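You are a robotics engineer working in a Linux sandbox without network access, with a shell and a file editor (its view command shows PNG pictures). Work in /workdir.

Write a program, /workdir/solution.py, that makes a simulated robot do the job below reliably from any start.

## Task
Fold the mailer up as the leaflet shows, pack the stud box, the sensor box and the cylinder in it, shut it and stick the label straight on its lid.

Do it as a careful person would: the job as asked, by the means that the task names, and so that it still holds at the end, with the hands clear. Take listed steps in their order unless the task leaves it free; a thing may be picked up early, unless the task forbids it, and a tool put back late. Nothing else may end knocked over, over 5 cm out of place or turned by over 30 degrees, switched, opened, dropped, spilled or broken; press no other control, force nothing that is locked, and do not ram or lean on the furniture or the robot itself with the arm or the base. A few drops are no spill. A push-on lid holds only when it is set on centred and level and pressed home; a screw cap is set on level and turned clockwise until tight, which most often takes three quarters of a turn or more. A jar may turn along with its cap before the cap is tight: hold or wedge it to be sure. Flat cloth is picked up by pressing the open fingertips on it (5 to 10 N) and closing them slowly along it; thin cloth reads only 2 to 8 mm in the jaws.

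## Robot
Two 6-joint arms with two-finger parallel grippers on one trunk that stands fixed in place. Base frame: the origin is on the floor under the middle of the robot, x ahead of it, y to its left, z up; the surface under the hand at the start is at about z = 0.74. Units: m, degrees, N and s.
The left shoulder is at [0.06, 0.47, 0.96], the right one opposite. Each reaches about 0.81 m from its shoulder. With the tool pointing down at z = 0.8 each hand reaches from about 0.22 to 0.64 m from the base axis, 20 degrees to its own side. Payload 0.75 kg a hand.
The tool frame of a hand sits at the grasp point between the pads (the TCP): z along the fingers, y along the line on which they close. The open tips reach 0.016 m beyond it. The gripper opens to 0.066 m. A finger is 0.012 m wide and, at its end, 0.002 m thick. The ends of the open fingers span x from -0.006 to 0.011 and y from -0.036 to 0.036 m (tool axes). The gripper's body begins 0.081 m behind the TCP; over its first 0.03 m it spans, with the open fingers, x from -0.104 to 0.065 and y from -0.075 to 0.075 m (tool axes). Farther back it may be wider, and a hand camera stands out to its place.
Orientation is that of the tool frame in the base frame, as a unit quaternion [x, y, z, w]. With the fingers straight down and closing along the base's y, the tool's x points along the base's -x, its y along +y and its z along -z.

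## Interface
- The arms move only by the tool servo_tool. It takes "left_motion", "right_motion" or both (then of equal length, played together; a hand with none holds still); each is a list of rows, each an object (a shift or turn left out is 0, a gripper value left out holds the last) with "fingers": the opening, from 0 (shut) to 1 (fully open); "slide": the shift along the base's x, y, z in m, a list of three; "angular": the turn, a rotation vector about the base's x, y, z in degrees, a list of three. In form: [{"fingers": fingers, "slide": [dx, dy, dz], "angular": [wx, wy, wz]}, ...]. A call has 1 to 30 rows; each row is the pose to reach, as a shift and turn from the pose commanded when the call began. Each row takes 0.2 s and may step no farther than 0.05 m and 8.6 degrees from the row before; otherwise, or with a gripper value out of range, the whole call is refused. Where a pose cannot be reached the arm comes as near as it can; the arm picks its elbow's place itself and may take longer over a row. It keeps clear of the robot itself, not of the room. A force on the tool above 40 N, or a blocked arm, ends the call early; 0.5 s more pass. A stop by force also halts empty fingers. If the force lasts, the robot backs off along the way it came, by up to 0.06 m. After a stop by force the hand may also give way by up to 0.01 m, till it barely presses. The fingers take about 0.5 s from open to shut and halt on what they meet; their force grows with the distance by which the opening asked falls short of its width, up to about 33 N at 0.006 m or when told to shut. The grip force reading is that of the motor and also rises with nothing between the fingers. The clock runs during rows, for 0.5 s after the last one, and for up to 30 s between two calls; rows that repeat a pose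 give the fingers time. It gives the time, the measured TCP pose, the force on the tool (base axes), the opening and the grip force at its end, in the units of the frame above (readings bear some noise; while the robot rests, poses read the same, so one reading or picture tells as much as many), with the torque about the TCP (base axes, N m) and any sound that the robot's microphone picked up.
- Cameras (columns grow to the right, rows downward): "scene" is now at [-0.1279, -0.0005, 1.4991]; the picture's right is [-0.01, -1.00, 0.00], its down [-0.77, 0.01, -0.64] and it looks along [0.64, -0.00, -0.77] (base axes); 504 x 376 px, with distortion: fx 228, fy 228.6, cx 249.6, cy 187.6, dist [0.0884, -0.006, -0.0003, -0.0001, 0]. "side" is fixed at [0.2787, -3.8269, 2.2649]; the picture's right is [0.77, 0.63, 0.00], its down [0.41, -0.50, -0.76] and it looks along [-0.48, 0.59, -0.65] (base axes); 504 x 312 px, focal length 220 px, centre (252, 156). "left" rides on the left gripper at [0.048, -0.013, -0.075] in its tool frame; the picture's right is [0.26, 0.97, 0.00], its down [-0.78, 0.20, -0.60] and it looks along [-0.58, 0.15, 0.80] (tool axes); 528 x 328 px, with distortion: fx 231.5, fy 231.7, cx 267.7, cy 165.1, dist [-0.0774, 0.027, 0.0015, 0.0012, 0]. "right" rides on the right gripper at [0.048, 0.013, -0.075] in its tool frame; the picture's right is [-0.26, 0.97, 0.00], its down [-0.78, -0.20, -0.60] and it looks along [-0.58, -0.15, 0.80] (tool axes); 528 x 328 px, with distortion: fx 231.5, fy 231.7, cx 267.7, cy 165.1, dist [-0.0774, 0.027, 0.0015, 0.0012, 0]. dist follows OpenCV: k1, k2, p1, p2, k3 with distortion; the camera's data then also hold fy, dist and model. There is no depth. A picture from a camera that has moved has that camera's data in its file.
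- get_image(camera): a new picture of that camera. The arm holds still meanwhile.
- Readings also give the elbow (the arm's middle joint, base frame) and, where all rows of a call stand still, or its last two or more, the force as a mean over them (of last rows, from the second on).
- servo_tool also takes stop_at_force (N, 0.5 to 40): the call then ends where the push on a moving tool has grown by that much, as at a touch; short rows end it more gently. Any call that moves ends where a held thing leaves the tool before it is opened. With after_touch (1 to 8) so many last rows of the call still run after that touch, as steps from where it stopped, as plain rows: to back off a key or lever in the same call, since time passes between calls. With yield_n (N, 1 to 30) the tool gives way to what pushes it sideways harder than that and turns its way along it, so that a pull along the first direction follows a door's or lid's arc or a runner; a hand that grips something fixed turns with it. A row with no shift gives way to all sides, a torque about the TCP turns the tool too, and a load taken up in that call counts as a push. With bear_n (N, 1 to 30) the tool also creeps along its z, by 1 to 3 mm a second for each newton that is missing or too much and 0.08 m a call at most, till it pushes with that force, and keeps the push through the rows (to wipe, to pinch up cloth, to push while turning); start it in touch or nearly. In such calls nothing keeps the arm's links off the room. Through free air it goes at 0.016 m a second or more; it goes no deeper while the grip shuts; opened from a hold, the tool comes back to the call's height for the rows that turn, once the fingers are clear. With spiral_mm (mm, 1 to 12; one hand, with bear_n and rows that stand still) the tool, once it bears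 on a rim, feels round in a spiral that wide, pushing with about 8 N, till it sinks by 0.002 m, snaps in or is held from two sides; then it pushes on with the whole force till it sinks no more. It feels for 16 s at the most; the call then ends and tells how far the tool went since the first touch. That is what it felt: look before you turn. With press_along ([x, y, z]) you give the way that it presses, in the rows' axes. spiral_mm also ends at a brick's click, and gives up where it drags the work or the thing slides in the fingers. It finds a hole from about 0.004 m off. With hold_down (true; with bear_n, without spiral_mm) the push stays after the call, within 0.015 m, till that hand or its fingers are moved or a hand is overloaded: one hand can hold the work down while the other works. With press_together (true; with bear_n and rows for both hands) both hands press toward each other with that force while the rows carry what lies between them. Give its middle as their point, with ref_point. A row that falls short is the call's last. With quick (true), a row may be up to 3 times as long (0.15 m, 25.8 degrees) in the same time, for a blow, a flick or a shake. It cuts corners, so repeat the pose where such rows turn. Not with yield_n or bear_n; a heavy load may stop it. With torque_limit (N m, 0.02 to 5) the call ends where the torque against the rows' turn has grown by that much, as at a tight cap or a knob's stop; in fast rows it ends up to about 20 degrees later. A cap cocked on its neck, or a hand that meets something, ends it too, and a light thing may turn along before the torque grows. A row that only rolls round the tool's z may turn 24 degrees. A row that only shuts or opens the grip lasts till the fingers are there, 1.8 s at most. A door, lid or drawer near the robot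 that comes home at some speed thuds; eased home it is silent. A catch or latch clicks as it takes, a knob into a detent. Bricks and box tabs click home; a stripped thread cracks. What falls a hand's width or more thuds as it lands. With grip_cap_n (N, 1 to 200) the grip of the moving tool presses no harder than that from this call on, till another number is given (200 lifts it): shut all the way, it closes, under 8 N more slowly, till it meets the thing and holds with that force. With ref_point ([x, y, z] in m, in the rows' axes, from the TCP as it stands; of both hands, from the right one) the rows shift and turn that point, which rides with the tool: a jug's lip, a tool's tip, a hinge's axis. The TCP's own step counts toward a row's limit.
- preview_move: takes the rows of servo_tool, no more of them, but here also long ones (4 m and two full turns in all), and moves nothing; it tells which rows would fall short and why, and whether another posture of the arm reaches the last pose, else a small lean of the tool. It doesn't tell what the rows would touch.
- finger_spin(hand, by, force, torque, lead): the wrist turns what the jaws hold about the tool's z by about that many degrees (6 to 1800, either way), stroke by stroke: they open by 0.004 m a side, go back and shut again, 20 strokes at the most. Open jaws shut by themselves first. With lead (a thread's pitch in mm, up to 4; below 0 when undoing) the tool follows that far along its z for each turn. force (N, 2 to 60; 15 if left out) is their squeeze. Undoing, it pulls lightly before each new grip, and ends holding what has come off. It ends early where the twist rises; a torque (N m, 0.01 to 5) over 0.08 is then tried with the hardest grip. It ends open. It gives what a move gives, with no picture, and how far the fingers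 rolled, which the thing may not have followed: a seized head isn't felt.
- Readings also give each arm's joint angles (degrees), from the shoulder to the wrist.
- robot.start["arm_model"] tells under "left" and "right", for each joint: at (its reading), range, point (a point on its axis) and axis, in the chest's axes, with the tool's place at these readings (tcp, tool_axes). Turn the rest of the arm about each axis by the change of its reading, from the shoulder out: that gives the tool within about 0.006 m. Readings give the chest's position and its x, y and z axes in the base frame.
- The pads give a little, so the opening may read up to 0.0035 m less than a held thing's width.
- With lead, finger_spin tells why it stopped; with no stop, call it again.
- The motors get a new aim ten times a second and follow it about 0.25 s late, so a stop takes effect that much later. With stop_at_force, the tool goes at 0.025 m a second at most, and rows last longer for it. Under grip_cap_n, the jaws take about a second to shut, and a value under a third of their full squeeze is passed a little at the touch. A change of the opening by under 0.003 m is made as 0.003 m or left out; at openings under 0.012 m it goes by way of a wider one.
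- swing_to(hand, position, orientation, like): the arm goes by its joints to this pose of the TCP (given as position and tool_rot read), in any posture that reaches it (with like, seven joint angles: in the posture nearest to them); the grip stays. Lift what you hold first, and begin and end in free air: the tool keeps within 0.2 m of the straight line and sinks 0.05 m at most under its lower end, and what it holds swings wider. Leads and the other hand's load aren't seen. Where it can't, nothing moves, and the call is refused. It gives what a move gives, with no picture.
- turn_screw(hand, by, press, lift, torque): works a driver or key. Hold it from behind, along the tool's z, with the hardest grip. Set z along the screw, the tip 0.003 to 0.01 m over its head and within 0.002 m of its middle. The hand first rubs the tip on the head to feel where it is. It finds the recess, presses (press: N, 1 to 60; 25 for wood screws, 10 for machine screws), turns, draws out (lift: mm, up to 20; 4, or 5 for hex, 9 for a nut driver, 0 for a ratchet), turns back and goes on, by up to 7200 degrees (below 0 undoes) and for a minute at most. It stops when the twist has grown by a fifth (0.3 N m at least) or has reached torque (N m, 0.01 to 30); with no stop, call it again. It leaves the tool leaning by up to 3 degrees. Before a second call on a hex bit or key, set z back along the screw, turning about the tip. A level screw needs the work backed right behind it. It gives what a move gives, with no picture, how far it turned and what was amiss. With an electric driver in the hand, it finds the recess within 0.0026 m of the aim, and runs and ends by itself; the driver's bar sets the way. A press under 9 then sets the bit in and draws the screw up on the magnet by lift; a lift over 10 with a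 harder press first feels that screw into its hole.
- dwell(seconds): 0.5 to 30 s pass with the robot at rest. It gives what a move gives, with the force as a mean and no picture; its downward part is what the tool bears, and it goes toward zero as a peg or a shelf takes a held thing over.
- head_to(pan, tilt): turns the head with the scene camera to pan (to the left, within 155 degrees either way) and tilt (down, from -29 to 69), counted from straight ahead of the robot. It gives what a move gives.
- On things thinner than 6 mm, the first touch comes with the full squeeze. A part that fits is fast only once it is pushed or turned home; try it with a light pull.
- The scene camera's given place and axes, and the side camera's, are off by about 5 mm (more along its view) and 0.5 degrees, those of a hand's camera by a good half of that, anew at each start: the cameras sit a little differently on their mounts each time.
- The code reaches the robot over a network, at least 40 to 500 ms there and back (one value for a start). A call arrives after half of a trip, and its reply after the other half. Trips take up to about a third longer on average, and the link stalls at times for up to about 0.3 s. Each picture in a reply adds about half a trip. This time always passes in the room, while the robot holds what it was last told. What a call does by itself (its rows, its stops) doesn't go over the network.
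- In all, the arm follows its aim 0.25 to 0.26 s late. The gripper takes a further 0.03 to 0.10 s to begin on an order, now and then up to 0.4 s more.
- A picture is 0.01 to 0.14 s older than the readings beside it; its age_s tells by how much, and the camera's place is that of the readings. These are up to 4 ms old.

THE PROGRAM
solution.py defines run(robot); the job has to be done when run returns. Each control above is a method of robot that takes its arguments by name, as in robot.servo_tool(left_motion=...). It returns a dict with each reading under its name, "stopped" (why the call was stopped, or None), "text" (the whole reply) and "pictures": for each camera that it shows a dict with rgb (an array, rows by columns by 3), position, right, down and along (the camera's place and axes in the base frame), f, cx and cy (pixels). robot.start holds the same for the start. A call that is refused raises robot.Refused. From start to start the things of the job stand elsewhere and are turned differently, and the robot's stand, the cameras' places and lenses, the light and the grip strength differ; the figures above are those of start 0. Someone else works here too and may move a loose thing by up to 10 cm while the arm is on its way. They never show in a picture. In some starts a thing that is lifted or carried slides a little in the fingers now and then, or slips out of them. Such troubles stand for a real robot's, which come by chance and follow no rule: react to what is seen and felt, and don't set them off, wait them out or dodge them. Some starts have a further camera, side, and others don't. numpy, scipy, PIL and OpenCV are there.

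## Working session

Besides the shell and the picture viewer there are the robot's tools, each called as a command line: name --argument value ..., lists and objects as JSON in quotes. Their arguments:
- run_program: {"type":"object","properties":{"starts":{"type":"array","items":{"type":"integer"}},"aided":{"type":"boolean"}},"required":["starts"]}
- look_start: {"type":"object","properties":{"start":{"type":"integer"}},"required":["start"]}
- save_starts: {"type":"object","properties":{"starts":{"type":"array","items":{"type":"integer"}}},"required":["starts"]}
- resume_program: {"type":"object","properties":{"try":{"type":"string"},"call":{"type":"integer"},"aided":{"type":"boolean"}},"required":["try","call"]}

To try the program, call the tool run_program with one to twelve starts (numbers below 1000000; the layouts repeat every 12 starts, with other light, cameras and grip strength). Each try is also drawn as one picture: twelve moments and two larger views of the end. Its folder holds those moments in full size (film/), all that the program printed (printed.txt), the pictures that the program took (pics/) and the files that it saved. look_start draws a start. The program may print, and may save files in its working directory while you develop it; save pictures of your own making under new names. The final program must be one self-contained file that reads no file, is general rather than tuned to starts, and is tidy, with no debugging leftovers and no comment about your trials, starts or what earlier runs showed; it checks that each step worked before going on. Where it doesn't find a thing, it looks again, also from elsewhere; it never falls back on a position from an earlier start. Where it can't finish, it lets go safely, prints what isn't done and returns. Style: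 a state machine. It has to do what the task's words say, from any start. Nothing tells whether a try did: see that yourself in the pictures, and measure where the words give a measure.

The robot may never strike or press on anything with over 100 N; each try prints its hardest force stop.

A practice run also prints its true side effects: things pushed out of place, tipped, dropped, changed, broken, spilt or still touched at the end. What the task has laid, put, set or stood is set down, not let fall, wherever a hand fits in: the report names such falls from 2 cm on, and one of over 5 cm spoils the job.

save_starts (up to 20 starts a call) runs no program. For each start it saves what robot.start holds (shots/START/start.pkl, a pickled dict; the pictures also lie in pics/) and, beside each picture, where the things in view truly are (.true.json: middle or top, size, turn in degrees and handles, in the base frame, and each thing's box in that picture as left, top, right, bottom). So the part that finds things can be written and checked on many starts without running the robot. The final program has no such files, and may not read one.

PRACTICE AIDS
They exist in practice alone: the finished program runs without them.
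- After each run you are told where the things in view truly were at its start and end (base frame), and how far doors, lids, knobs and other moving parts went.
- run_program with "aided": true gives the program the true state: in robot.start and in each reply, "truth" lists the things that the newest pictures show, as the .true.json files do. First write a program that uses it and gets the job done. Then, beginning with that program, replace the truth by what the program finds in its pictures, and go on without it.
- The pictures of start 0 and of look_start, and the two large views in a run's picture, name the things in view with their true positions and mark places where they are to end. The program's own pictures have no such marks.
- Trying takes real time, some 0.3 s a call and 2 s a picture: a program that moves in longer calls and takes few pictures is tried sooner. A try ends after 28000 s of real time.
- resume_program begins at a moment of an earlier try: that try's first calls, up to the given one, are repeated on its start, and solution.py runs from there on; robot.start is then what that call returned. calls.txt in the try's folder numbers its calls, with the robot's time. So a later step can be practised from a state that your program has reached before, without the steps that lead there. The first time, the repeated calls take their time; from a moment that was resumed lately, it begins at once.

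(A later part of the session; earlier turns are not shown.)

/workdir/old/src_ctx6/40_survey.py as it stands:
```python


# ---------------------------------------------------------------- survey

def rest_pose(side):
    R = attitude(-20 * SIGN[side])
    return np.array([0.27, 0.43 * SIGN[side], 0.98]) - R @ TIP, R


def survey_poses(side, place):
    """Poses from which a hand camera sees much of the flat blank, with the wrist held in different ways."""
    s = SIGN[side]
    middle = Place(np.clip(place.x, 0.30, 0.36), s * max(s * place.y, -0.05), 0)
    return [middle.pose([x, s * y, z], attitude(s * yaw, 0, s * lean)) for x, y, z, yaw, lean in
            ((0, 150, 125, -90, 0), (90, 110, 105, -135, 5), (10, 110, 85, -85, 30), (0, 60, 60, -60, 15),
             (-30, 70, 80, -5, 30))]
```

```bash
cd /workdir && cat src/25_box.py src/27_bench.py src/50_hand.py src/40_survey.py
```

```text
# ---------------------------------------------------------------- the mailer

def mirrored(half):
    return list(half) + [(x, -y) for x, y in half[::-1]]


def panel_table():
    """For each panel: its parent, a point on its crease, the crease's axis, and its outline on the flat blank."""
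    panels = {'floor': (None, (0, 0), (0, 0), mirrored([(-56.5, 98.2), (56.5, 98.2)])),
              'front': ('floor', (-56.5, 0), (0, 1), mirrored([(-56.5, 95), (-119.5, 95)])),
              'back': ('floor', (56.5, 0), (0, -1), mirrored([(56.5, 95), (119.5, 95)])),
              'lid': ('back', (119.5, 0), (0, -1), mirrored([(119.5, 87), (229.5, 87)])),
              'flap': ('lid', (229.5, 0), (0, -1), mirrored([(229.5, 83), (270, 83), (283, 77), (288.7, 64)]))}
    ear = [(60, 95), (60, 147.5), (103, 147.5), (117, 122), (117, 95)]
    for side, s in SIGN.items():
        for name, parent, outline in (
                ('outer', 'floor', [(-58, 98.2), (-58, 161.3), (58, 161.3), (58, 98.2)]),
                ('top', side + ' outer', [(-55, 161.3), (-55, 168.1), (55, 168.1), (55, 161.3)]),
                ('inner', side + ' top', [(-54.5, 168.1), (-52.5, 230), (52.5, 230), (54.5, 168.1)]),
                ('front ear', 'front', [(-x, y) for x, y in ear]),
                ('back ear', 'back', ear),
                ('wing', 'lid', [(121, 87), (127, 103.5), (136.5, 117.5), (150, 130.5), (169, 141), (204.5, 141),
                                 (223.5, 87)])):
            panels[side + ' ' + name] = (parent, (0, s * outline[0][1]), (s, 0), [(x, s * y) for x, y in outline])
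    return panels


PANELS = panel_table()
CARD = 3.0                                    # thickness of the card in mm; the creases lie in its middle


def panel_frames(folds):
    """For each panel the turn and shift that take its points on the flat blank to where they are folded to."""
    frames = {'floor': (np.eye(3), np.zeros(3))}
    for name, (parent, point, axis, _) in PANELS.items():
        if parent:
            R, t = frames[parent]
            turn, point = spin(np.radians(folds.get(name, 0.0)) * np.r_[axis, 0]), np.r_[point, CARD / 2]
            frames[name] = (R @ turn, R @ (point - turn @ point) + t)
    return frames


def on_panel(name, folds, x, y, lift=0.0):
    """Where a point of the flat blank is once folded; lift counts from the middle of the card to its upper face."""
    R, t = panel_frames(folds)[name]
    return R @ [x, y, CARD / 2 + lift] + t


# ---------------------------------------------------------------- what stands on the bench, and ways round it

ITEMS = {'stud box': (85, 50, 18), 'sensor box': (95, 40, 16), 'cylinder': (80, 32, 16)}     # sizes in mm
LABEL = (76, 100)                             # along and across the feeder
FEEDER = ((-14.3, 103.7), (-60, 60), (0, 75))     # its extent from the middle of the label that it offers
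SURROUNDINGS = {'deck': ((-300, 160), (-900, 900), (0, 185)), 'bench': ((-300, 1200), (-900, 900), (-300, 0)),
                'wall': ((0, 1200), (635, 900), (0, 900)), 'leaflet': ((675, 1200), (-500, 150), (0, 280)),
                'clutter': ((370, 1200), (-900, -505), (0, 60))}


class Thing:
    def __init__(self, place=None):
        self.place = place


def block(place, extent, R=np.eye(3), t=np.zeros(3)):
    """The middle, axes and half sizes of a block, from its extent in a frame on a thing."""
    low, high = np.array(extent, float).T
    return place.world(R @ (low + high) / 2 + t), place.R @ R, (high - low) / 2 * MM


class Bench:
    """Where the things are believed to be."""

    def __init__(self):
        self.mailer, self.label = Thing(), Thing()
        self.items = {name: Thing() for name in ITEMS}
        self.feeder = None
        self.folds = {name: 0.0 for name in PANELS}

    def blocks(self, without=()):
        blocks = {name: block(Place(0, 0, 0), extent) for name, extent in SURROUNDINGS.items()}
        if self.feeder:
            blocks['feeder'] = block(self.feeder, FEEDER)
        if self.label.place:
            blocks['label'] = block(self.label.place, ((-38, 38), (-50, 50), (74, 76)))
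        for name, (length, width, height) in ITEMS.items():
            if self.items[name].place:
                blocks[name] = block(self.items[name].place, ((-length / 2, length / 2), (-width / 2, width / 2), (0, height)))
        if self.mailer.place:
            for name, frame in panel_frames(self.folds).items():
                outline = np.array(PANELS[name][3])
                blocks[name] = block(self.mailer.place, [*zip(outline.min(0), outline.max(0)), (0, CARD)], *frame)
        return {name: b for name, b in blocks.items() if name not in without}


def gaps(middles, radii, blocks):
    """The gaps between spheres and blocks, with the blocks along the last axis."""
    centres, axes, halves = map(np.array, zip(*blocks.values()))
    beyond = np.abs(np.einsum('...bi,bij->...bj', middles[..., None, :] - centres, axes)) - halves
    return np.linalg.norm(np.maximum(beyond, 0), axis=-1) + np.minimum(beyond.max(-1), 0) - radii[:, None]


class Router:
    """Finds ways for one arm through free air."""

    def __init__(self, hands, side, blocks, opening):
        self.arm, self.blocks, self.opening = hands[side], blocks, opening
        other = hands['left' if side == 'right' else 'right']
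        self.other = other.spheres(other.q, other.width)

    def room(self, postures):
        """For each posture the least gap to each block, and last to the other arm."""
        middles, radii = self.arm.spheres(postures, self.opening)
        apart = np.linalg.norm(middles[:, :, None] - self.other[0][0], axis=-1) - radii[:, None] - self.other[1]
        return np.c_[gaps(middles, radii, self.blocks).min(1), apart.min((1, 2)) - 5 * MM]

    @staticmethod
    def leg(a, b):
        n = int(max(np.abs(b - a) / np.radians([3.5, 3.5, 5, 7, 7, 8]))) + 1
        return a + (b - a) * (np.arange(1, n + 1) / n)[:, None]

    def detours(self, q):
        """Postures near q with the hand drawn back, raised or moved to its own side."""
        p, R = self.arm.pose(q)
        found = [q]
        for back, up, out in itertools.product((0, 0.06), (0, 0.06, 0.14), (0, 0.07, 0.15)):
            if back or up or out:
                via, fine = self.arm.solve(p - back * R[:, 2] + [0, out * SIGN[self.arm.side], up], R, q)
                found += [via] * fine
        return found

    def route(self, start, goal, margin=20 * MM):
        """Rows of motor angles from one posture to another; near the ends, what room they have will do."""
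        ends = self.room([start, goal])
        anchors = self.arm.spheres([start, goal], self.opening)[0]

        def free(a, b):
            rows = np.vstack([self.leg(a, (a + b) / 2), self.leg((a + b) / 2, b)])
            away = np.linalg.norm(self.arm.spheres(rows, self.opening)[0][:, None] - anchors, axis=-1).max(-1)
            need = np.minimum((ends + 0.12 * away[..., None]).min(1) - 3 * MM, margin)
            return bool(np.all(self.room(rows) >= need))

        if free(start, goal):
            return list(self.leg(start, goal))
        firsts = [q for q in self.detours(start) if free(start, q)]
        lasts = [q for q in self.detours(goal) if free(q, goal)]
        rest = self.arm.reach(*rest_pose(self.arm.side))
        ways = [(start, a, b, goal) for a in firsts for b in lasts] + [(start, a, rest, b, goal) for a in firsts for b in lasts]
        for way in sorted(ways, key=lambda w: np.abs(np.diff(w, axis=0) * [2, 2, 2, 1, 1, 0.5]).max(1).sum()):
            if all(free(a, b) for a, b in zip(way[1:-2], way[2:-1])):
                return [q for a, b in zip(way, way[1:]) if a is not b for q in self.leg(a, b)]
        raise Trouble('the %s hand finds no free way' % self.arm.side)


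def rest_pose(side):
    R = attitude(-20 * SIGN[side])
    return np.array([0.27, 0.43 * SIGN[side], 0.98]) - R @ TIP, R


# ---------------------------------------------------------------- hands at a thing

NO_LOAD = np.zeros(3)
OUTWARD = np.array([0.0, 1.0])
MIRROR = {side: np.diag([1.0, SIGN[side], 1.0]) for side in SIDES}


def pad(axes, toward, opening):
    """The tip of the pad, in the tool frame, of the finger that lies toward a direction."""
    return TIP + [0, np.sign(axes[:, 1] @ np.r_[toward, 0][:3]) * opening * MM / 2, 0]


class Hand:
    """One hand, or both alike, moved in the frame of a thing: in mm, mirrored so that Y points to the hand's side."""

    def __init__(self, hands, bench, thing, *sides):
        self.hands, self.bench, self.thing, self.sides = hands, bench, thing, sides
        self.side, self.arm = sides[0], hands[sides[0]]

    def at(self, thing):
        return Hand(self.hands, self.bench, thing, *self.sides)

    def pose(self, point, axes, at=TIP, side=None):
        m = MIRROR[side or self.side]
        return self.thing.place.pose(m @ point, m @ axes @ m, m @ at)

    def where(self, at=TIP):
        m = MIRROR[self.side]
        return m @ self.thing.place.local(self.arm.tip(m @ at))

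    def axes(self):
        m = MIRROR[self.side]
        return m @ self.thing.place.R.T @ self.arm.pose(self.arm.goal)[1] @ m

    def opening(self):
        return min(self.hands[side].width for side in self.sides) / MM

    def play(self, plans, openings=None, load=None, **options):
        fingers = None if openings is None else dict.fromkeys(plans, np.asarray(openings) * MM)
        loads = None if load is None else {s: np.asarray(load, float) @ MIRROR[s] @ self.thing.place.R.T for s in plans}
        self.hands.play(plans, fingers, loads, **options)

    def stay(self, rows, **options):
        self.play({side: [self.hands[side].goal] * rows for side in self.sides}, **options)

    def trace(self, steps, at, speed):
        return self.hands.trace({s: [self.pose(step[0], step[1], at, s) for step in steps] for s in self.sides}, speed * MM)

    def go(self, *steps, at=TIP, opening=None, speed=120, **options):
        """Moves the tool's point `at` through (point, tool axes) steps, bearing a load or loads in turn."""
        self.play(self.trace(steps, at, speed)[0], opening, **options)

    def sweep(self, *steps, speed=60, **options):
        """Moves through (point, tool axes, opening) steps, with the fingers keeping pace."""
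        plans, counts = self.trace(steps, TIP, speed)
        openings = np.interp(np.arange(1, sum(counts) + 1), np.cumsum([0] + counts), [self.opening()] + [s[2] for s in steps])
        self.play(plans, openings, **options)

    def shift(self, *shifts, opening=None, speed=120, **options):
        """Moves through shifts from where the hand is meant to be, without turning."""
        paths = {}
        for side in self.sides:
            p, R = self.hands[side].pose(self.hands[side].goal)
            paths[side] = [(p + self.thing.place.R @ MIRROR[side] @ shift * MM, R) for shift in shifts]
        self.play(self.hands.trace(paths, speed * MM)[0], opening, **options)

    def back_off(self, distance, **options):
        self.shift(-distance * self.axes()[:, 2], **options)

    def travel(self, point, axes, opening=None, at=TIP, **options):
        """Goes through free air, round whatever is in the way."""
        for side in self.sides:
            self.travel_to(side, self.pose(point, axes, at, side), opening, **options)

    def travel_to(self, side, pose, opening=None, **options):
        arm = self.hands[side]
        goal = arm.reach(*pose)
        if goal is None:
            raise Trouble('the %s hand cannot reach %s' % (side, np.round(pose[0], 3)))
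        router = Router(self.hands, side, self.bench.blocks(), max(arm.width, (opening or 0) * MM))
        self.play({side: router.route(arm.goal, goal)}, opening, **options)

    def grip(self, opening, cap=200, rows=0):
        """Sets the opening: at once, or little by little over so many rows."""
        self.stay(max(rows, 3), openings=np.linspace(self.opening(), opening, rows + 1)[1:] if rows else opening, grip_cap_n=cap)

    def settle(self):
        self.hands.settle(self.sides)

    def press(self, load):
        """From a pose that just touches: bears on the work with a force, without sliding."""
        self.stay(3, load=load)

    def relax(self):
        """Takes the load off where the hand is."""
        self.play({side: [self.hands[side].q.copy()] for side in self.sides}, load=NO_LOAD)

    def pin(self, x, y, axes, opening, load=(0, 0, -10)):
        """Pins the card to the bench with the fingertips."""
        self.go(([x, y, 30], axes), ([x, y, 12], axes), opening=opening)
        self.settle()
        self.go(([x, y, CARD + 1], axes), speed=30)
        self.press(load)

    def let_go(self, *shifts):
        self.relax()
        self.shift([0, 0, 8], *shifts)

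    def lift_edge(self, edge, outward, axes, opening, steps, loads):
        """Slides a fingertip along the bench against an edge of the card, and carries that edge through the steps.

        The pull of the bench is eased off slowly, so that the finger is hard against the edge before it rises."""
        edge, out, at = np.r_[edge, 0], np.r_[outward, 0], pad(axes, outward, opening)
        self.travel(edge + 6 * out + [0, 0, 50], axes, opening, at)
        self.go((edge + 6 * out + [0, 0, 9], axes), at=at)
        self.settle()
        self.go((edge + 6 * out, axes), at=at, speed=20, load=[NO_LOAD, [0, 0, -3]])
        self.go((edge - out, axes), at=at, speed=12, load=[*loads[0][:2], -3])
        self.go(steps[0], at=at, load=loads[0], stride=1.2 * MM)
        found = out * np.clip((self.where(at) - steps[0][0]) @ out, -4, 4)
        self.go(*[(point + found, axes) for point, axes in steps[1:]], at=at, speed=50, load=loads[1:])


def survey_poses(side, place):
    """Poses from which a hand camera sees much of the flat blank, with the wrist held in different ways."""
    s = SIGN[side]
    middle = Place(np.clip(place.x, 0.30, 0.36), s * max(s * place.y, -0.05), 0)
    return [middle.pose([x, s * y, z], attitude(s * yaw, 0, s * lean)) for x, y, z, yaw, lean in
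            ((0, 150, 125, -90, 0), (90, 110, 105, -135, 5), (10, 110, 85, -85, 30), (0, 60, 60, -60, 15),
             (-30, 70, 80, -5, 30))]
```

```bash
cd /workdir && cat src/60_fold.py src/65_pack.py src/70_shut.py src/75_label.py
```

```text
# ---------------------------------------------------------------- folding the end walls

AHEAD = np.array([1.0, 0.0])
BACK_FOOT = np.array([56.5, 86, CARD / 2])        # points on the creases of the flat blank
LID_HINGE = np.array([119.5, 100, CARD / 2])
FRONT_FOOT = np.array([-56.5, -52, CARD / 2])


def strut(outward, angles, push, lift):
    """The loads with which a fingertip carries a caught edge round its crease."""
    return np.array([polar(NO_LOAD, outward, -push, a) + polar(NO_LOAD, outward, lift, a + 90) for a in angles])


def lift_lid(hand):
    """Catches the flat lid at its corner and bends it up, so that it stays clear of the bench."""
    edge, outward, axes = np.array([218.5, 101]), unit([163, 58]), rot('z', 30) @ attitude(-90, 9, 12)
    at, angles = pad(axes, outward, 38), range(4, 77, 4)
    hand.lift_edge(edge, outward, axes, 38, [(polar(LID_HINGE, AHEAD, 97, a), rot('y', -0.2 * a) @ axes) for a in angles],
                   strut(AHEAD, angles, 8, 2) - [0, 2.5, 0])
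    hand.go(*[(polar(LID_HINGE + [0, y, 0], AHEAD, r, a), rot('y', -15) @ axes) for r, a, y in ((99, 68, 1), (135, 68, 7))],
            at=at, load=[NO_LOAD] * 5)


def lid_axes(angle, steep=65, tilt=0):
    """Tool axes for a finger on either face of the lid, which stands at an angle to the bench."""
    return rot('y', -angle) @ rot('z', -steep) @ rot('x', tilt) @ pointing([0, -1, 0], [-1, 0, 0])


def at_lid(back, lid, x=204, y=86, lift=0, twist=0, **slant):
    return on_panel('lid', {'back': back, 'lid': lid}, x, y, lift), lid_axes(back + lid - twist, **slant)


def pinch_lid(hand, lid):
    """Slips one finger under the lifted lid's corner and takes that corner by its faces."""
    hand.travel(*at_lid(0, lid, 235, 165, 70, steep=35, tilt=30), 66)
    hand.go(at_lid(0, lid, 230, 150, 10, steep=35, tilt=30), at_lid(0, lid, 205, 105, 10, steep=35, tilt=30),
            at_lid(8, 52, 205, 100, 25, steep=45, tilt=15), at_lid(15, 62, 203, 86, 15))
    hand.grip(0, rows=5)


def raise_back_wall(hand):
    """Pulls the pinched lid taut and tips it back, so that the wall under it swings up and over."""
    hand.go(*[(polar(BACK_FOOT, AHEAD, radius, angle), lid_axes(slope)) for angle, radius, slope in
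              ((62, 148, 72), (66, 155, 55), (70, 155, 45), (74, 151, 40), (82, 140, 42))], speed=80)
    hand.go(at_lid(110, -60, twist=10), at_lid(128, -68, twist=5), at_lid(138, -72), speed=80)


def crease_back_wall(hand):
    """Bends the wall as far as its ears allow, so that it stays nearly upright."""
    hand.go(at_lid(138, -72), speed=80)
    hand.go(at_lid(150, -84), speed=80, load=[0, 0, -10])
    hand.hands.dwell(10)
    hand.go(at_lid(138, -78), speed=80, load=NO_LOAD)
    hand.go(at_lid(120, -68), at_lid(102, -54), at_lid(88, -44), speed=80)
    hand.grip(45)
    hand.go(at_lid(88, -44, 210, 170))


def lift_front_wall(hand):
    """Catches the rim of the flat front wall and bends it up, so that it stays clear of the bench."""
    axes, angles = attitude(-92, -10, 4), range(4, 85, 4)
    at = pad(axes, -AHEAD, 42)
    hand.lift_edge([-119.5, -52], -AHEAD, axes, 42, [(polar(FRONT_FOOT, -AHEAD, 61, a), axes) for a in angles],
                   strut(-AHEAD, angles, 11, 3))
    hand.go(*[(polar(FRONT_FOOT, -AHEAD, r, a), axes) for r, a in ((61, 70), (62, 52), (74, 38), (90, 50))], at=at, load=[NO_LOAD] * 5)


def push_front_wall(hand, *steps, push=0.0):
    """Moves a fingertip round the front wall's crease, through (radius, angle) steps."""
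    def touch(radius, angle):
        axes = attitude(*[np.interp(angle, [20, 100], ends) for ends in ((-90, -70), (-11, -32), (12, 15))])
        opening = np.interp(angle, [40, 110], [62, 18])
        return polar(FRONT_FOOT - [0, 20, 0], -AHEAD, radius, angle) + axes @ (TIP - pad(axes, -AHEAD, opening)) / MM, axes, opening

    hand.sweep(*[touch(*step) for step in steps], speed=80, load=strut(-AHEAD, [a for _, a in steps], 0, push))


def nudge_front_wall(hand):
    """Pushes the standing front wall upright; the friction in its crease keeps it there."""
    axes = attitude(-90, -20, 5)
    hand.travel([-95, 50, 85], axes, 0)
    hand.go(([-92, 50, 50], axes))
    hand.go(([-50, 50, 50], axes), ([-88, 50, 55], axes), ([-92, 55, 90], axes), speed=60)


def at_back_wall(angle, out=0):
    """Fingers astride the back wall's end, low down and from the side."""
    axes = rot('y', 90 - angle) @ attitude(-90, 0, 54)
    return on_panel('back', {'back': angle}, 70.5, 80) - out * axes[:, 2] + [0, 0, max(out - 35, 0)], axes


# ---------------------------------------------------------------- folding the side walls

SIDE_FOOT = np.array([0, 98.2, CARD / 2])
SIDE_RIDGE = np.array([0, 168.1, CARD / 2])


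def on_inner_wall(outer, rolled, depth):
    """A point on the far face of the left inner wall, `depth` from its crease; `rolled` is both upper creases' sum."""
    top = min(0.7 * rolled, 90)
    return on_panel('left inner', {'left outer': outer, 'left top': top, 'left inner': rolled - top}, 0, 168.1 + depth, -2)


def fold_ear(hand, end, wall, wall_pushed):
    """Bends an ear far inward with the shut fingers, so that it stays in."""
    s, name = (1 if end == 'back' else -1), 'left %s ear' % end

    def touch(angle):
        folds = {end: np.interp(angle, [-20, 50, 120], [wall, *wall_pushed]), name: angle}
        return (on_panel(name, folds, s * 90, 135, -5),
                attitude(-90, np.interp(angle, [60, 150], [0, -8 * s]), np.interp(angle, [0, 60], [30 + 5 * s, 35])))

    point, axes = touch(-42)
    hand.travel(point + [0, 35, 30], axes, 0)
    hand.go((point + [0, 22, 0], axes), (point, axes))
    hand.go(*[touch(a) for a in (-20, 0, 20, 40, 60, 75, 90, 105, 120, 130, 140, 152)], speed=80)
    hand.hands.dwell(3)
    point, axes = touch(65)
    hand.go(*[touch(a) for a in (130, 110, 90, 70)], (point + [0, 40, 25], axes), (point + [0, 45, 50], axes))


def astride(lean=0):
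    """Tool axes for a finger on either side of a side wall, with the wrist leaning outward and away from the lid."""
    return rot('y', -12) @ attitude(0, 0, lean)


def lift_inner_wall(hand):
    """Catches the rim of a flat inner wall and bends it up, so that it stays clear of the bench."""
    axes, centre, angles = attitude(0, 0, 11), SIDE_RIDGE - [0, 1.5, 0], range(4, 89, 4)
    at = pad(axes, OUTWARD, 42)
    hand.lift_edge([0, 230], OUTWARD, axes, 42, [(polar(centre, OUTWARD, 60.5, a), axes) for a in angles],
                   strut(OUTWARD, angles, 8, 2))
    hand.go(*[(polar(centre, OUTWARD, r, a), axes) for r, a in ((61, 78), (62, 65), (66, 50), (85, 48))], at=at, load=[NO_LOAD] * 5)


def pinch_inner_wall(hand, angle):
    """Takes the lifted inner wall by its faces."""
    axes, point = astride(25), polar(SIDE_RIDGE, OUTWARD, 35, angle + 6)
    opening = 2 * (polar(SIDE_RIDGE, OUTWARD, 62, angle) - point) @ axes[:, 1] + 18
    hand.travel(point - 55 * axes[:, 2], axes, opening)
    hand.settle()
    hand.go((point, axes))
    hand.sweep((polar(SIDE_RIDGE, OUTWARD, 35, 65), axes, 0), speed=15)


def crease_side_wall(hand):
    """Stands the side up by the pinched inner wall, then clamps the top strip and bends the crease under it."""
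    hand.go(*[(polar(polar(SIDE_FOOT, OUTWARD, 69, a), OUTWARD, 35, 65 + a / 3.6), astride(25 - a / 3.6))
              for a in range(10, 91, 10)], speed=70)
    hand.grip(0, cap=4)
    hand.go(([0, 98, 63], astride()), speed=40, load=[[0, 0, -6]] * 6)
    hand.grip(0)
    hand.go(*[(polar(SIDE_FOOT, OUTWARD, 63, a), astride(lean)) for a, lean in
              ((75, -3), (60, -6), (45, -9), (30, -12), (12, -15), (30, -12), (45, -9), (60, -6), (75, -3), (88, 0),
               (70, 5), (50, 10))], speed=70, load=[NO_LOAD] * 12)
    hand.grip(44)
    hand.back_off(85)


def roll_side_wall(hand):
    """One finger pushes the inner wall up and over while the other backs the outer wall."""
    def touch(outer, rolled, depth, lean, opening=None):
        axes, inner = astride(lean), on_inner_wall(outer, rolled, depth)
        opening = (100.2 - inner[1]) / axes[1, 1] if opening is None else opening
        return inner + axes[:, 1] * opening / 2, axes, opening

    point, axes, _ = touch(45, 50, 24, 30, 20)
    hand.travel(point + [0, 45, 60], axes, 20)
    hand.go((point + [0, 40, 0], axes))
    hand.sweep(*[touch(*step) for step in ((45, 50, 24, 30, 20), (60, 54, 24, 30, 30), (75, 58, 24, 30, 45), (88, 64, 24, 30, 50),
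                                           (90, 76, 26, 30, 46), (90, 90, 29, 28), (90, 105, 32, 22), (90, 120, 34, 14),
                                           (90, 135, 37, 7), (90, 148, 42, 0))])


def squeeze_side_wall(hand):
    """Squeezes the double wall low down, which brings its tabs over their slots."""
    hand.sweep(([0, 83, 17], astride(), 36), speed=30)
    hand.sweep(([0, 95, 17], astride(), 0), speed=12)


def wipe_side_wall(hand):
    """Strokes the lightly held double wall downward, which draws its tabs into their slots."""
    hand.grip(30)
    hand.go(([0, 95, 28], astride()))
    hand.settle()
    hand.grip(0, cap=6, rows=6)
    hand.go(([0, 95, 8], astride()), speed=20, load=[0, 0, -10])
    hand.relax()


def seat_side_wall(hand):
    """Presses on the top of the double wall."""
    hand.grip(30)
    hand.go(([0, 95, 85], astride()))
    hand.go(([0, 94, 80], astride()), opening=0)
    hand.settle()
    hand.go(([0, 94, 66], astride()), speed=30)
    hand.press([0, 0, -15])
    hand.let_go([0, 0, 40])


def hold_side_wall(hand):
    """Takes a finished side wall by its faces."""
    hand.travel([0, 95, 100], astride(), 34)
    hand.go(([0, 95, 36], astride()))
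    hand.settle()
    hand.grip(0, rows=5)


# ---------------------------------------------------------------- the things to pack

BERTHS = {'stud box': (-4, 0), 'sensor box': (52, -13), 'cylinder': (-56, 13)}     # Y in the mailer, and the hand's lean


def outline(name, place):
    """Points round the rim of an item, on the bench."""
    length, width, _ = ITEMS[name]
    return place.world([[x * length / 2, y * width / 2, 0] for x in (-1, -0.5, 0, 0.5, 1) for y in (-1, 0, 1)])


def distance_to_blank(name, place, mailer):
    return min(-cv2.pointPolygonTest(BLANK, (float(x), float(y)), True) for x, y, _ in mailer.local(outline(name, place)))


def distance_to_items(bench, name, place):
    others = {n: b for n, b in bench.blocks().items() if n in ITEMS and n != name}
    points = outline(name, place) + [0, 0, 8 * MM]
    return gaps(points, np.zeros(len(points)), others).min() / MM if others else np.inf


def choose_item_grasp(hand, name):
    """The room (m) of the best way to take an item by its long sides; the point along it, and the tool axes."""
    place, blocks = hand.thing.place, hand.bench.blocks(without=[name, 'bench'])
    best = (-np.inf, None, None)
    for yaw, lean, roll, x in itertools.product((0, 180), (0, -12, 12), (0, -11, 11), (0, -12, 12)):
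        axes = attitude(yaw, lean, roll)
        postures = [hand.arm.reach(*hand.pose([x, 0, z], axes)) for z in (7, 80)]
        if all(q is not None and abs(q[5]) < np.radians(160) for q in postures):
            room = gaps(*hand.arm.spheres(postures, (ITEMS[name][1] + 15) * MM), blocks)[:, 1:].min()
            handiness = abs(wrap(place.angle + yaw)) / 90 + abs(lean) / 4 + abs(roll) + abs(x) / 3
            best = max(best, (min(room, 12 * MM) - handiness * 0.5 * MM, x, axes), key=lambda b: b[0])
    if best[1] is None:
        raise Trouble('the %s is out of reach' % name)
    return best


def cargo_spheres(name, x):
    length, width, _ = ITEMS[name]
    return np.array([(TIP[0] / MM - x + f * length / 2, y * (width / 2 - 8), 14, 12)
                     for f in (-0.85, -0.3, 0.3, 0.85) for y in (-1, 1)]) * MM


# ---------------------------------------------------------------- shutting the lid

def on_lid(lid, point, axes):
    """A point and tool axes that are given on the flat blank, as they are with the lid at an angle."""
    R, t = panel_frames({'back': 90, 'lid': lid})['lid']
    return R @ point + t, R @ axes


def beside(lean, tilt, yaw=0):
    """Tool axes on the flat blank: the wrist leans outward, then swings toward the flap."""
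    return rot('x', -lean) @ attitude(yaw, tilt)


WING_CREASE = np.array([185, 87, CARD / 2])
FLAP_CREASE = np.array([229.5, 55, CARD / 2])


def flap_pose(lid, flap, out=0):
    axes = rot('y', -flap) @ beside(90, 12 - flap / 12, 180)
    return on_lid(lid, polar(FLAP_CREASE, [1, 0], 40, flap) - out * axes[:, 2], axes)


def wedge(lid, flap, depth, out=0):
    """Fingers astride the edge between lid and flap, from the side; they hold the flap at the given angle."""
    axes, half = rot('y', 90 - flap / 2) @ beside(90, np.interp(lid, [-45, 20], [6, 22]), 180), np.radians(90 - flap / 2)
    point = polar([229.5, 62, CARD / 2], [1, 0], depth, 90 + flap / 2) - out * axes[:, 2]
    return (*on_lid(lid, point, axes), min(2 * (depth + 5) * np.tan(half) + CARD / np.cos(half), 66))


def fold_flap(hand, lid):
    """Takes the tuck flap from the side and bends it far over."""
    hand.travel(*flap_pose(lid, 0, 100), 60)
    hand.go(flap_pose(lid, 0))
    hand.grip(0, rows=5)
    if hand.opening() > 1:
        hand.go(*[flap_pose(lid, flap) for flap in (25, 50, 75, 100, 120, 138, 110, 75)])
    hand.grip(30)
    hand.back_off(100)


def bend_wings(hand, lid):
    """Takes flat wings by their faces and bends them till they stay half up."""
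    def wing(angle, radius=20, lean=None):
        return on_lid(lid, polar(WING_CREASE, OUTWARD, radius, angle), beside(90 - angle if lean is None else lean, 12))

    hand.travel(*wing(20, 130, 65), 60)
    hand.go(wing(10, 70, 65), wing(20, 22, 65), speed=100)
    hand.grip(0, rows=5)
    hand.go(*[wing(angle) for angle in (40, 60, 82, 60, 45)], speed=100)
    hand.grip(40)
    hand.go(wing(45, 100), speed=100)


def squeeze_wings(hand, lid):
    """Squeezes half-raised wings flat onto the lid; they spring back to upright."""
    def side(y, height):
        return on_lid(lid, [180, y, height], beside(88, 20))

    def over(angle):
        _, y, height = polar(WING_CREASE, OUTWARD, 38, angle)
        height = max(height + 1, 4)
        return (*side(y, (height - 3) / 2), height + 3)

    hand.travel(*side(175, 15), 32)
    hand.go(side(140, 10), speed=100)
    hand.sweep(*[over(angle) for angle in (45, 60, 90, 110, 130, 145, 160)], (*side(48, 3), 0))
    hand.hands.dwell(1)
    hand.sweep(over(150), over(120), over(90), (*side(135, 20), 45), (*side(185, 20), 45), speed=100)


def swing_lid(hand, lid):
    """Brings the lid over with the flap held in, till the flap's rim is behind the front wall."""
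    hand.travel(*wedge(lid - 2, 72, 12, 100)[:2], 66)
    hand.go(wedge(lid - 2, 72, 12)[:2])
    hand.sweep(*[wedge(*step) for step in ((lid, 75, 14), (-35, 85, 16), (-20, 95, 17), (0, 108, 17), (20, 116, 17),
                                           (35, 116, 17), (50, 116, 17), (60, 116, 17), (71, 112, 17))], speed=100)


def on_lid_top(lid):
    return on_lid(lid, [205, 25, -1], DOWN)[0], attitude(-90, 0, 25)


# ---------------------------------------------------------------- the label

LID_TOP = 66.0                                # height of the shut lid in mm
LABEL_GOAL = (0, -20)                         # where the leaflet shows the label's middle on the shut mailer
LABEL_GRIP = np.array([-26, 34, 0.0])         # where the fingertips take it, on the part that overhangs the feeder


class LabelGrasp:
    """A way to take the label from the hand's own side, with one finger over it and one under it."""

    def __init__(self, side, heading, pitch, flip):
        self.side, self.heading, self.pitch, self.flip = side, heading, pitch, flip
        self.point = LABEL_GRIP.copy()

    def step(self, height, pitch=None, back=0):
        """Point and tool axes in the label's frame."""
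        along = rot('z', -self.heading) @ rot('y', self.pitch if pitch is None else pitch) @ [1, 0, 0]
        return self.point + [0, 0, height] - back * along, pointing(along, self.flip * np.cross(along, [0, 0, 1]))

    def taking(self):
        return [self.step(75, back=55), self.step(75), self.step(135)]

    def laying(self):
        return [self.step(LID_TOP + height, pitch, back) for height, pitch, back in
                ((80, 10, 0), (45, 8, -4), (32, 8, -4), (22, 10, -2), (13, 14, 0), (5, 24, 0), (16, 24, 27), (55, 24, 75))]


def label_goal(mailer):
    return Place(*mailer.world([*LABEL_GOAL, 0])[:2], mailer.angle)


def choose_label_grasp(hands, bench):
    """The handiest way to take the label that also lets it be laid on the lid."""
    grasps = [LabelGrasp(*g) for g in itertools.product(SIDES, range(60, 111, 5), (22, 30, 38), (1, -1))]
    blocks, goal = bench.blocks(without=['label', *PANELS]), Thing(label_goal(bench.mailer.place))
    for grasp in sorted(grasps, key=lambda g: abs(g.heading - 75) + 2 * g.pitch + 30 * (g.side == 'left') - g.flip):
        hand = Hand(hands, bench, bench.label, grasp.side)
        poses = [hand.pose(*s) for s in grasp.taking()] + [hand.at(goal).pose(*s) for s in grasp.laying()[::2]]
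        postures = [hand.arm.reach(*pose) for pose in poses]
        if all(q is not None and q[4] > np.radians(12) and abs(q[3]) < np.radians(160) and abs(q[5]) < np.radians(160)
               for q in postures) and gaps(*hand.arm.spheres(postures, 24 * MM), blocks).min() > -3 * MM:
            return grasp
    raise Trouble('there is no way to take the label')
```

```bash
cd /workdir && cat src/90_job.py
```

```text
# ---------------------------------------------------------------- the job

WATCH = ([0, 225, 150], attitude(-90, 0, 15))     # from where a hand's camera sees the whole mailer
FLOOR_PIN = (-10, 52, attitude(-90, 0, 28), 54, (0, -4, -20))       # the near finger also backs the front wall


class Job:
    """The state machine. Each state does one step, checks it, and gives the next state."""

    def __init__(self, robot):
        self.hands, self.bench = Hands(robot), Bench()
        self.eyes = Eyes(self.hands, self.bench)
        self.mailer, self.folds = self.bench.mailer, self.bench.folds
        self.left, self.right, self.both = (Hand(self.hands, self.bench, self.mailer, *sides)
                                            for sides in (['left'], ['right'], SIDES))
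        self.packed, self.troubles = [], {}

    def look(self, hand=None, **expected):
        """Looks at the mailer, from the side if a hand is given. `expected` names the folds that have just changed."""
        parts = {name.replace('_', ' '): angle for name, angle in expected.items()}
        self.folds.update(parts)
        if hand:
            hand.travel(*WATCH)
        self.eyes.see_mailer(list(parts))

    def station(self, x, y):
        """A place for the mailer, moved left if the flat blank would meet the feeder there."""
        corners = self.bench.feeder.world([[x, y, 0] for x in (-38, FEEDER[0][1]) for y in FEEDER[1]])
        return Place(x, max(y, corners[:, 1].max() + 0.195 + y), 0)

    def drag(self, goal):
        """Slides the mailer to another place, with a fingertip on each flat side wall."""
        start = self.mailer.place
        way = np.array([goal.x - start.x, goal.y - start.y, 1.25 * (goal.angle - start.angle)])
        places = [start.shifted(*way * f) for f in np.linspace(0, 1, 7)]

        def pose(side, place, height):
            point = place.world([0, SIGN[side] * 130, height])
            R = attitude(-90 * SIGN[side], np.clip((0.30 - point[0]) * 250, 0, 22), 20 * SIGN[side])
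            return point - R @ TIP, R

        def move(legs, speed, loads=None):
            self.hands.play(self.hands.trace({s: [pose(s, *leg) for leg in legs] for s in SIDES}, speed)[0], loads=loads)

        for side in SIDES:
            self.both.travel_to(side, pose(side, start, 50), 0)
        move([(start, 12)], 0.1)
        self.both.settle()
        move([(start, CARD + 1)], 0.03)
        self.both.press([0, 1.5, -8])
        loads = {s: [self.hands[s].load + 3.5 * unit(pose(s, goal, 0)[0] - pose(s, start, 0)[0])] * 8 for s in SIDES}
        move([(place, CARD + 1) for place in places], 0.06, loads)
        self.both.let_go([0, 0, 50])
        self.mailer.place = goal

    def take_item(self, name):
        """Grips an item on the bench. Gives the hand in the item's frame, and the point and tool axes of the grip."""
        thing, width = self.bench.items[name], ITEMS[name][1]
        hand = self.left.at(thing)
        for _ in range(4):
            _, x, axes = choose_item_grasp(hand, name)
            hand.travel([x, 0, 75], axes, 66)
            before = thing.place
            self.eyes.see_item(name, hand.side)
            if np.linalg.norm(thing.place.origin - before.origin) > 20 * MM or abs(thing.place.angle - before.angle) > 15:
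                continue
            hand.go(([x, 0, 30], axes), opening=width + 15)
            hand.settle()
            hand.go(([x, 0, 6.5], axes), speed=50)
            hand.grip(0, cap=15, rows=5)
            if abs(hand.opening() + 1 - width) < 5:
                hand.arm.cargo = cargo_spheres(name, x * axes[0, 0])
                return hand, x, axes
            hand.grip(66)
            hand.shift([0, 0, 70])
        raise Trouble('the %s could not be gripped' % name)

    def release_item(self, hand, name, gap):
        hand.grip(ITEMS[name][1] + gap)
        hand.arm.cargo = np.zeros((0, 4))
        hand.back_off(85)

    # ------------------------------------------------------------ states

    def survey(self):
        for side in SIDES:
            self.both.travel_to(side, rest_pose(side), 66)
        self.eyes.see_bench()
        for side in SIDES:
            for pose in survey_poses(side, self.mailer.place):
                self.both.travel_to(side, pose)
                self.eyes.sight(side)
            self.both.travel_to(side, rest_pose(side))
        self.eyes.calibrate()
        return 'make room'

    def make_room(self):
        """Sets aside the items that lie where the mailer is to be folded."""
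        stations = [self.station(x, 0.06) for x in (0.315, 0.405)]

        def room(name, place):
            return min(distance_to_blank(name, place, station) for station in stations)

        crowding = [name for name, thing in self.bench.items.items() if room(name, thing.place) < 42]
        if not crowding:
            return 'square up'
        name = max(crowding, key=lambda n: choose_item_grasp(self.left.at(self.bench.items[n]), n)[0])
        hand, x, axes = self.take_item(name)
        now = hand.thing.place
        spots = [Place(x, y, now.angle + turn) for x in np.arange(0.28, 0.59, 0.02) for y in np.arange(0.32, 0.52, 0.02)
                 for turn in (0, wrap(-now.angle, 180), wrap(90 - now.angle, 180))]
        for spot in sorted(spots, key=lambda s: np.linalg.norm(s.origin - now.origin) + abs(s.angle - now.angle) * MM):
            there = hand.at(Thing(spot))
            q = hand.arm.reach(*there.pose([x, 0, 7], axes))
            if (min(room(name, spot), distance_to_blank(name, spot, self.mailer.place) + 30) > 55 and q is not None
                    and abs(q[5] - hand.arm.goal[5]) < 2 and distance_to_items(self.bench, name, spot) > 35
                    and gaps(*hand.arm.spheres(q, 66 * MM), self.bench.blocks([name, 'bench', *PANELS])).min() > 8 * MM):
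                break
        else:
            raise Trouble('there is no room for the %s' % name)
        hand.go(([x, 0, 34], axes), carrying=True)
        there.go(([x, 0, 34], axes), ([x, 0, 16], axes), carrying=True)
        there.settle()
        there.go(([x, 0, 7], axes), speed=40)
        self.release_item(there, name, 15)
        hand.thing.place = spot
        self.eyes.see_item(name, hand.side)
        return 'make room'

    def square_up(self):
        goal = self.station(0.315, 0.06)
        self.look(self.both)
        place = self.mailer.place
        if max(abs(place.x - goal.x), abs(place.y - goal.y) / 2) < 8 * MM and abs(place.angle) < 4:
            return 'back wall'
        self.drag(goal)
        return 'square up'

    def back_wall(self):
        holder = (-15, -50, attitude(-90, -12, 22), 0)
        self.right.travel([*holder[:2], 50], *holder[2:])
        self.right.pin(*holder, load=[4, -1, -20])
        self.look()
        for _ in range(4):
            if self.folds['lid'] > 17:
                break
            lift_lid(self.left)
            self.look(self.left, lid=27)
        else:
            raise Trouble('the lid could not be lifted')
        pinch_lid(self.left, self.folds['lid'])
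        if self.left.opening() < 1:
            raise Trouble('the lid could not be gripped')
        raise_back_wall(self.left)
        self.right.let_go([0, 0, 15], [-15, 160, 66])
        crease_back_wall(self.left)
        self.look(self.both, back=73, lid=-48, left_back_ear=-12, right_back_ear=-12)
        if self.folds['back'] < 60 or self.folds['lid'] > -25:
            raise Trouble('the back wall does not stand')
        return 'move up'

    def move_up(self):
        goal = self.station(0.405, 0.06)
        place = self.mailer.place
        if max(abs(place.x - goal.x), abs(place.y - goal.y) / 2) < 8 * MM and abs(place.angle) < 5:
            return 'front wall'
        self.drag(goal)
        self.look(self.both)
        return 'move up'

    def front_wall(self):
        holder = (9, 72, attitude(-66, 4, 35), 0)
        self.right.travel([*holder[:2], 50], *holder[2:])
        self.right.pin(*holder, load=[-7, 0, -26])
        self.look()
        for _ in range(4):
            if self.folds['front'] > 17:
                break
            lift_front_wall(self.left)
            self.look(front=30)
        else:
            raise Trouble('the front wall could not be lifted')
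        self.right.let_go([0, 0, 12])
        self.right.pin(24, 112, attitude(-90, 0, 35), 18, load=[-2, 0, -18])
        push_front_wall(self.left, (90, 35), (76, 12), (60, 20))
        push_front_wall(self.left, *[(55, a) for a in range(30, 135, 12)], push=2.5)
        push_front_wall(self.left, (55, 138), (55, 146), (55, 151), push=11)
        self.hands.dwell(10)
        push_front_wall(self.left, (55, 140), (55, 120), (58, 90), (62, 60), (85, 60), (110, 70))
        self.right.let_go([0, 40, 60])
        self.look(self.both, front=87, left_front_ear=-12, right_front_ear=-12)
        if self.folds['front'] < 72:
            raise Trouble('the front wall does not stand')
        return 'left side'

    def fold_ears(self, hand, pushed):
        for end in ('back', 'front'):
            name = '%s %s ear' % (hand.side, end)
            for _ in range(3):
                if self.folds[name] > 60:
                    break
                fold_ear(hand, end, self.folds[end], self.folds[end] + np.array(pushed[end]))
                self.look(hand, **{name: 82, end: self.folds[end]})
            else:
                raise Trouble('the %s does not stay in' % name)

    def crease_side(self, hand):
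        outer, top, inner = (hand.side + ' ' + part for part in ('outer', 'top', 'inner'))
        for _ in range(4):
            if self.folds[top] + self.folds[inner] > 22:
                break
            lift_inner_wall(hand)
            self.look(hand, **{top: 18, inner: 14})
        else:
            raise Trouble('the %s inner wall could not be lifted' % hand.side)
        pinch_inner_wall(hand, self.folds[top] + self.folds[inner])
        if hand.opening() < 1:
            raise Trouble('the %s inner wall could not be gripped' % hand.side)
        crease_side_wall(hand)
        self.look(hand, **{outer: 45, top: 35, inner: 15})

    def lock_side(self, hand):
        clicks = self.hands.clicks
        roll_side_wall(hand)
        squeeze_side_wall(hand)
        for _ in range(4):
            wipe_side_wall(hand)
            if self.hands.clicks >= clicks + 2:
                break
        seat_side_wall(hand)
        self.look(hand, **{hand.side + ' ' + part: 90 for part in ('outer', 'top', 'inner', 'front ear', 'back ear')})
        if self.hands.clicks < clicks + 2:
            raise Trouble('the %s wall did not lock' % hand.side)

    def left_side(self):
        self.right.travel([FLOOR_PIN[0], FLOOR_PIN[1] + 20, 85], *FLOOR_PIN[2:4])
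        self.right.pin(*FLOOR_PIN)
        self.look(front=82)
        self.fold_ears(self.left, {'back': (7, 13), 'front': (-3, -2)})
        self.crease_side(self.left)
        return 'left lock'

    def left_lock(self):
        self.right.let_go([0, 20, 80])
        self.look(back=self.folds['back'])
        back = self.folds['back']
        self.right.travel(*at_back_wall(back + 2, 70), 34)
        self.right.settle()
        self.right.go(at_back_wall(back + 2, 35), at_back_wall(back), speed=60)
        self.right.grip(0, rows=4)
        if self.right.opening() < 1:
            raise Trouble('the back wall could not be gripped')
        self.right.go(at_back_wall(80), at_back_wall(90), speed=40)
        self.look(back=90)
        nudge_front_wall(self.left)
        self.look(self.left, front=87)
        self.lock_side(self.left)
        self.right.grip(30)
        self.right.go(at_back_wall(90, 35), at_back_wall(90, 70))
        self.look(self.right, back=90, front=90)
        return 'right side'

    def right_side(self):
        hold_side_wall(self.left)
        if self.left.opening() < 4:
            raise Trouble('the left wall could not be gripped')
        self.mailer.place = self.station(0.355, 0.11)
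        self.left.go(([0, 95, 37], astride()), speed=60)
        self.left.go(([0, 95, 35], astride()), speed=30, load=[0, 0, -3])
        self.look(self.right)
        self.fold_ears(self.right, {'back': (0, 0), 'front': (0, 0)})
        self.crease_side(self.right)
        return 'right lock'

    def right_lock(self):
        self.lock_side(self.right)
        self.mailer.place = Place(0.355, 0.08, 0)
        self.left.go(([0, 95, 37], astride()), speed=60)
        self.left.relax()
        self.left.grip(30)
        self.left.back_off(80)
        self.look(self.both, lid=self.folds['lid'])
        return 'pack'

    def pack(self):
        name = next((name for name in ITEMS if name not in self.packed), None)
        if name is None:
            return 'flap'
        hand, x, axes = self.take_item(name)
        hand.go(([x, 0, 60], axes), carrying=True)
        hand.thing.place = None
        (y, lean), width = BERTHS[name], ITEMS[name][1]
        pitch = np.degrees(np.arcsin(-axes[0, 2]))
        held = np.sign(axes[0, 0] * DOWN[0, 0])
        axes, x = attitude(0, held * pitch, lean), 4 + held * x
        self.left.travel([x - 10, y + 85 * np.tan(np.radians(lean)), 105], axes, carrying=True)
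        self.left.go(([x, y, 80], axes), ([x, y, 30], axes), carrying=True)
        self.left.settle()
        self.left.go(([x, y, 9 + width / 2 * np.sin(np.radians(abs(lean)))], axes), speed=40)
        self.release_item(self.left, name, 7)
        self.eyes.see_packed(name)
        self.packed.append(name)
        return 'pack'

    def flap(self):
        self.look(self.both, lid=self.folds['lid'])
        fold_flap(self.left, self.folds['lid'])
        self.look(self.both, flap=72, lid=self.folds['lid'])
        if self.folds['flap'] < 55:
            raise Trouble('the flap does not stay bent')
        return 'wings'

    def wings(self):
        bend_wings(self.both, self.folds['lid'])
        self.look(self.both, left_wing=42, right_wing=42, lid=self.folds['lid'])
        squeeze_wings(self.both, self.folds['lid'])
        self.look(self.both, left_wing=93, right_wing=93, lid=self.folds['lid'])
        if min(self.folds['left wing'], self.folds['right wing']) < 85:
            raise Trouble('the wings do not stay upright')
        return 'shut'

    def shut(self):
        swing_lid(self.left, self.folds['lid'])
        self.folds.update(lid=71, flap=112)
        point, axes = on_lid_top(70)
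        self.right.travel(point + [0, 35, 45], axes, 0)
        self.right.go((point, axes), speed=50)
        self.left.grip(self.left.opening() + 16)
        self.left.shift(-100 * self.left.axes()[:, 2] + [-10, 0, 15])
        self.right.go(*[on_lid_top(lid) for lid in (76, 82, 87, 91)], speed=30)
        self.right.press([0, 0, -10])
        self.right.let_go([0, 0, 60])
        self.look(self.both, lid=90, flap=90)
        if self.folds['lid'] < 86:
            raise Trouble('the lid does not stay shut')
        return 'label'

    def label(self):
        for side in SIDES:
            self.both.travel_to(side, rest_pose(side), 66)
        self.eyes.see_label()
        grasp = choose_label_grasp(self.hands, self.bench)
        hand = Hand(self.hands, self.bench, self.bench.label, grasp.side)
        helper = self.left if grasp.side == 'right' else self.right
        near, grip, lifted = grasp.taking()
        hand.travel(*near, 26)
        self.eyes.see_label(grasp.side)
        hand.go(grasp.step(75, back=30))
        hand.settle()
        hand.go(grip, speed=50)
        hand.grip(0, rows=5)
        hand.go(lifted, speed=30)
        self.eyes.see_held_label(grasp)
        self.bench.label.place = None
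        hand = hand.at(Thing(label_goal(self.mailer.place)))
        above, *down, out, away = grasp.laying()
        hand.travel(*above)
        hand.go(down[0])
        hand.settle()
        hand.go(*down[1:], speed=25)
        presser, axes = helper.at(hand.thing), attitude(-90, 0, 20)
        presser.travel([0, 30, LID_TOP + 50], axes, 50)
        self.dab(presser, axes, (0, 20))
        hand.grip(6)
        hand.go(out, speed=25)
        hand.go(away)
        presser.let_go([0, 0, 15])
        hand.travel_to(hand.side, rest_pose(hand.side))
        for y in (0, 38, -20, -38):
            self.dab(presser, axes, (0, y))
            presser.let_go([0, 0, 15])
        self.look(self.both, lid=90)
        return 'finish'

    def dab(self, hand, axes, spot):
        hand.go(([*spot, LID_TOP + 14], axes))
        hand.settle()
        hand.go(([*spot, LID_TOP + 2], axes), speed=30)
        hand.press([0, 0, -5])

    def finish(self):
        for side in SIDES:
            self.both.travel_to(side, rest_pose(side))
        return 'done'

    def recover(self):
        """Lets go of whatever is held, draws both hands back and looks at everything anew."""
        for hand in (self.left, self.right):
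            hand.relax()
            hand.grip(min(hand.opening() + 25, 66))
            hand.arm.cargo = np.zeros((0, 4))
            hand.back_off(70)
        for side in SIDES:
            self.both.travel_to(side, rest_pose(side), 66)
        self.eyes.see_all()

    def step(self, state):
        try:
            return getattr(self, state.replace(' ', '_'))()
        except Trouble as trouble:
            self.troubles[state] = self.troubles.get(state, 0) + 1
            if self.troubles[state] > 3:
                raise
            print('%s: %s; trying again' % (state, trouble))
            self.recover()
            return state
```

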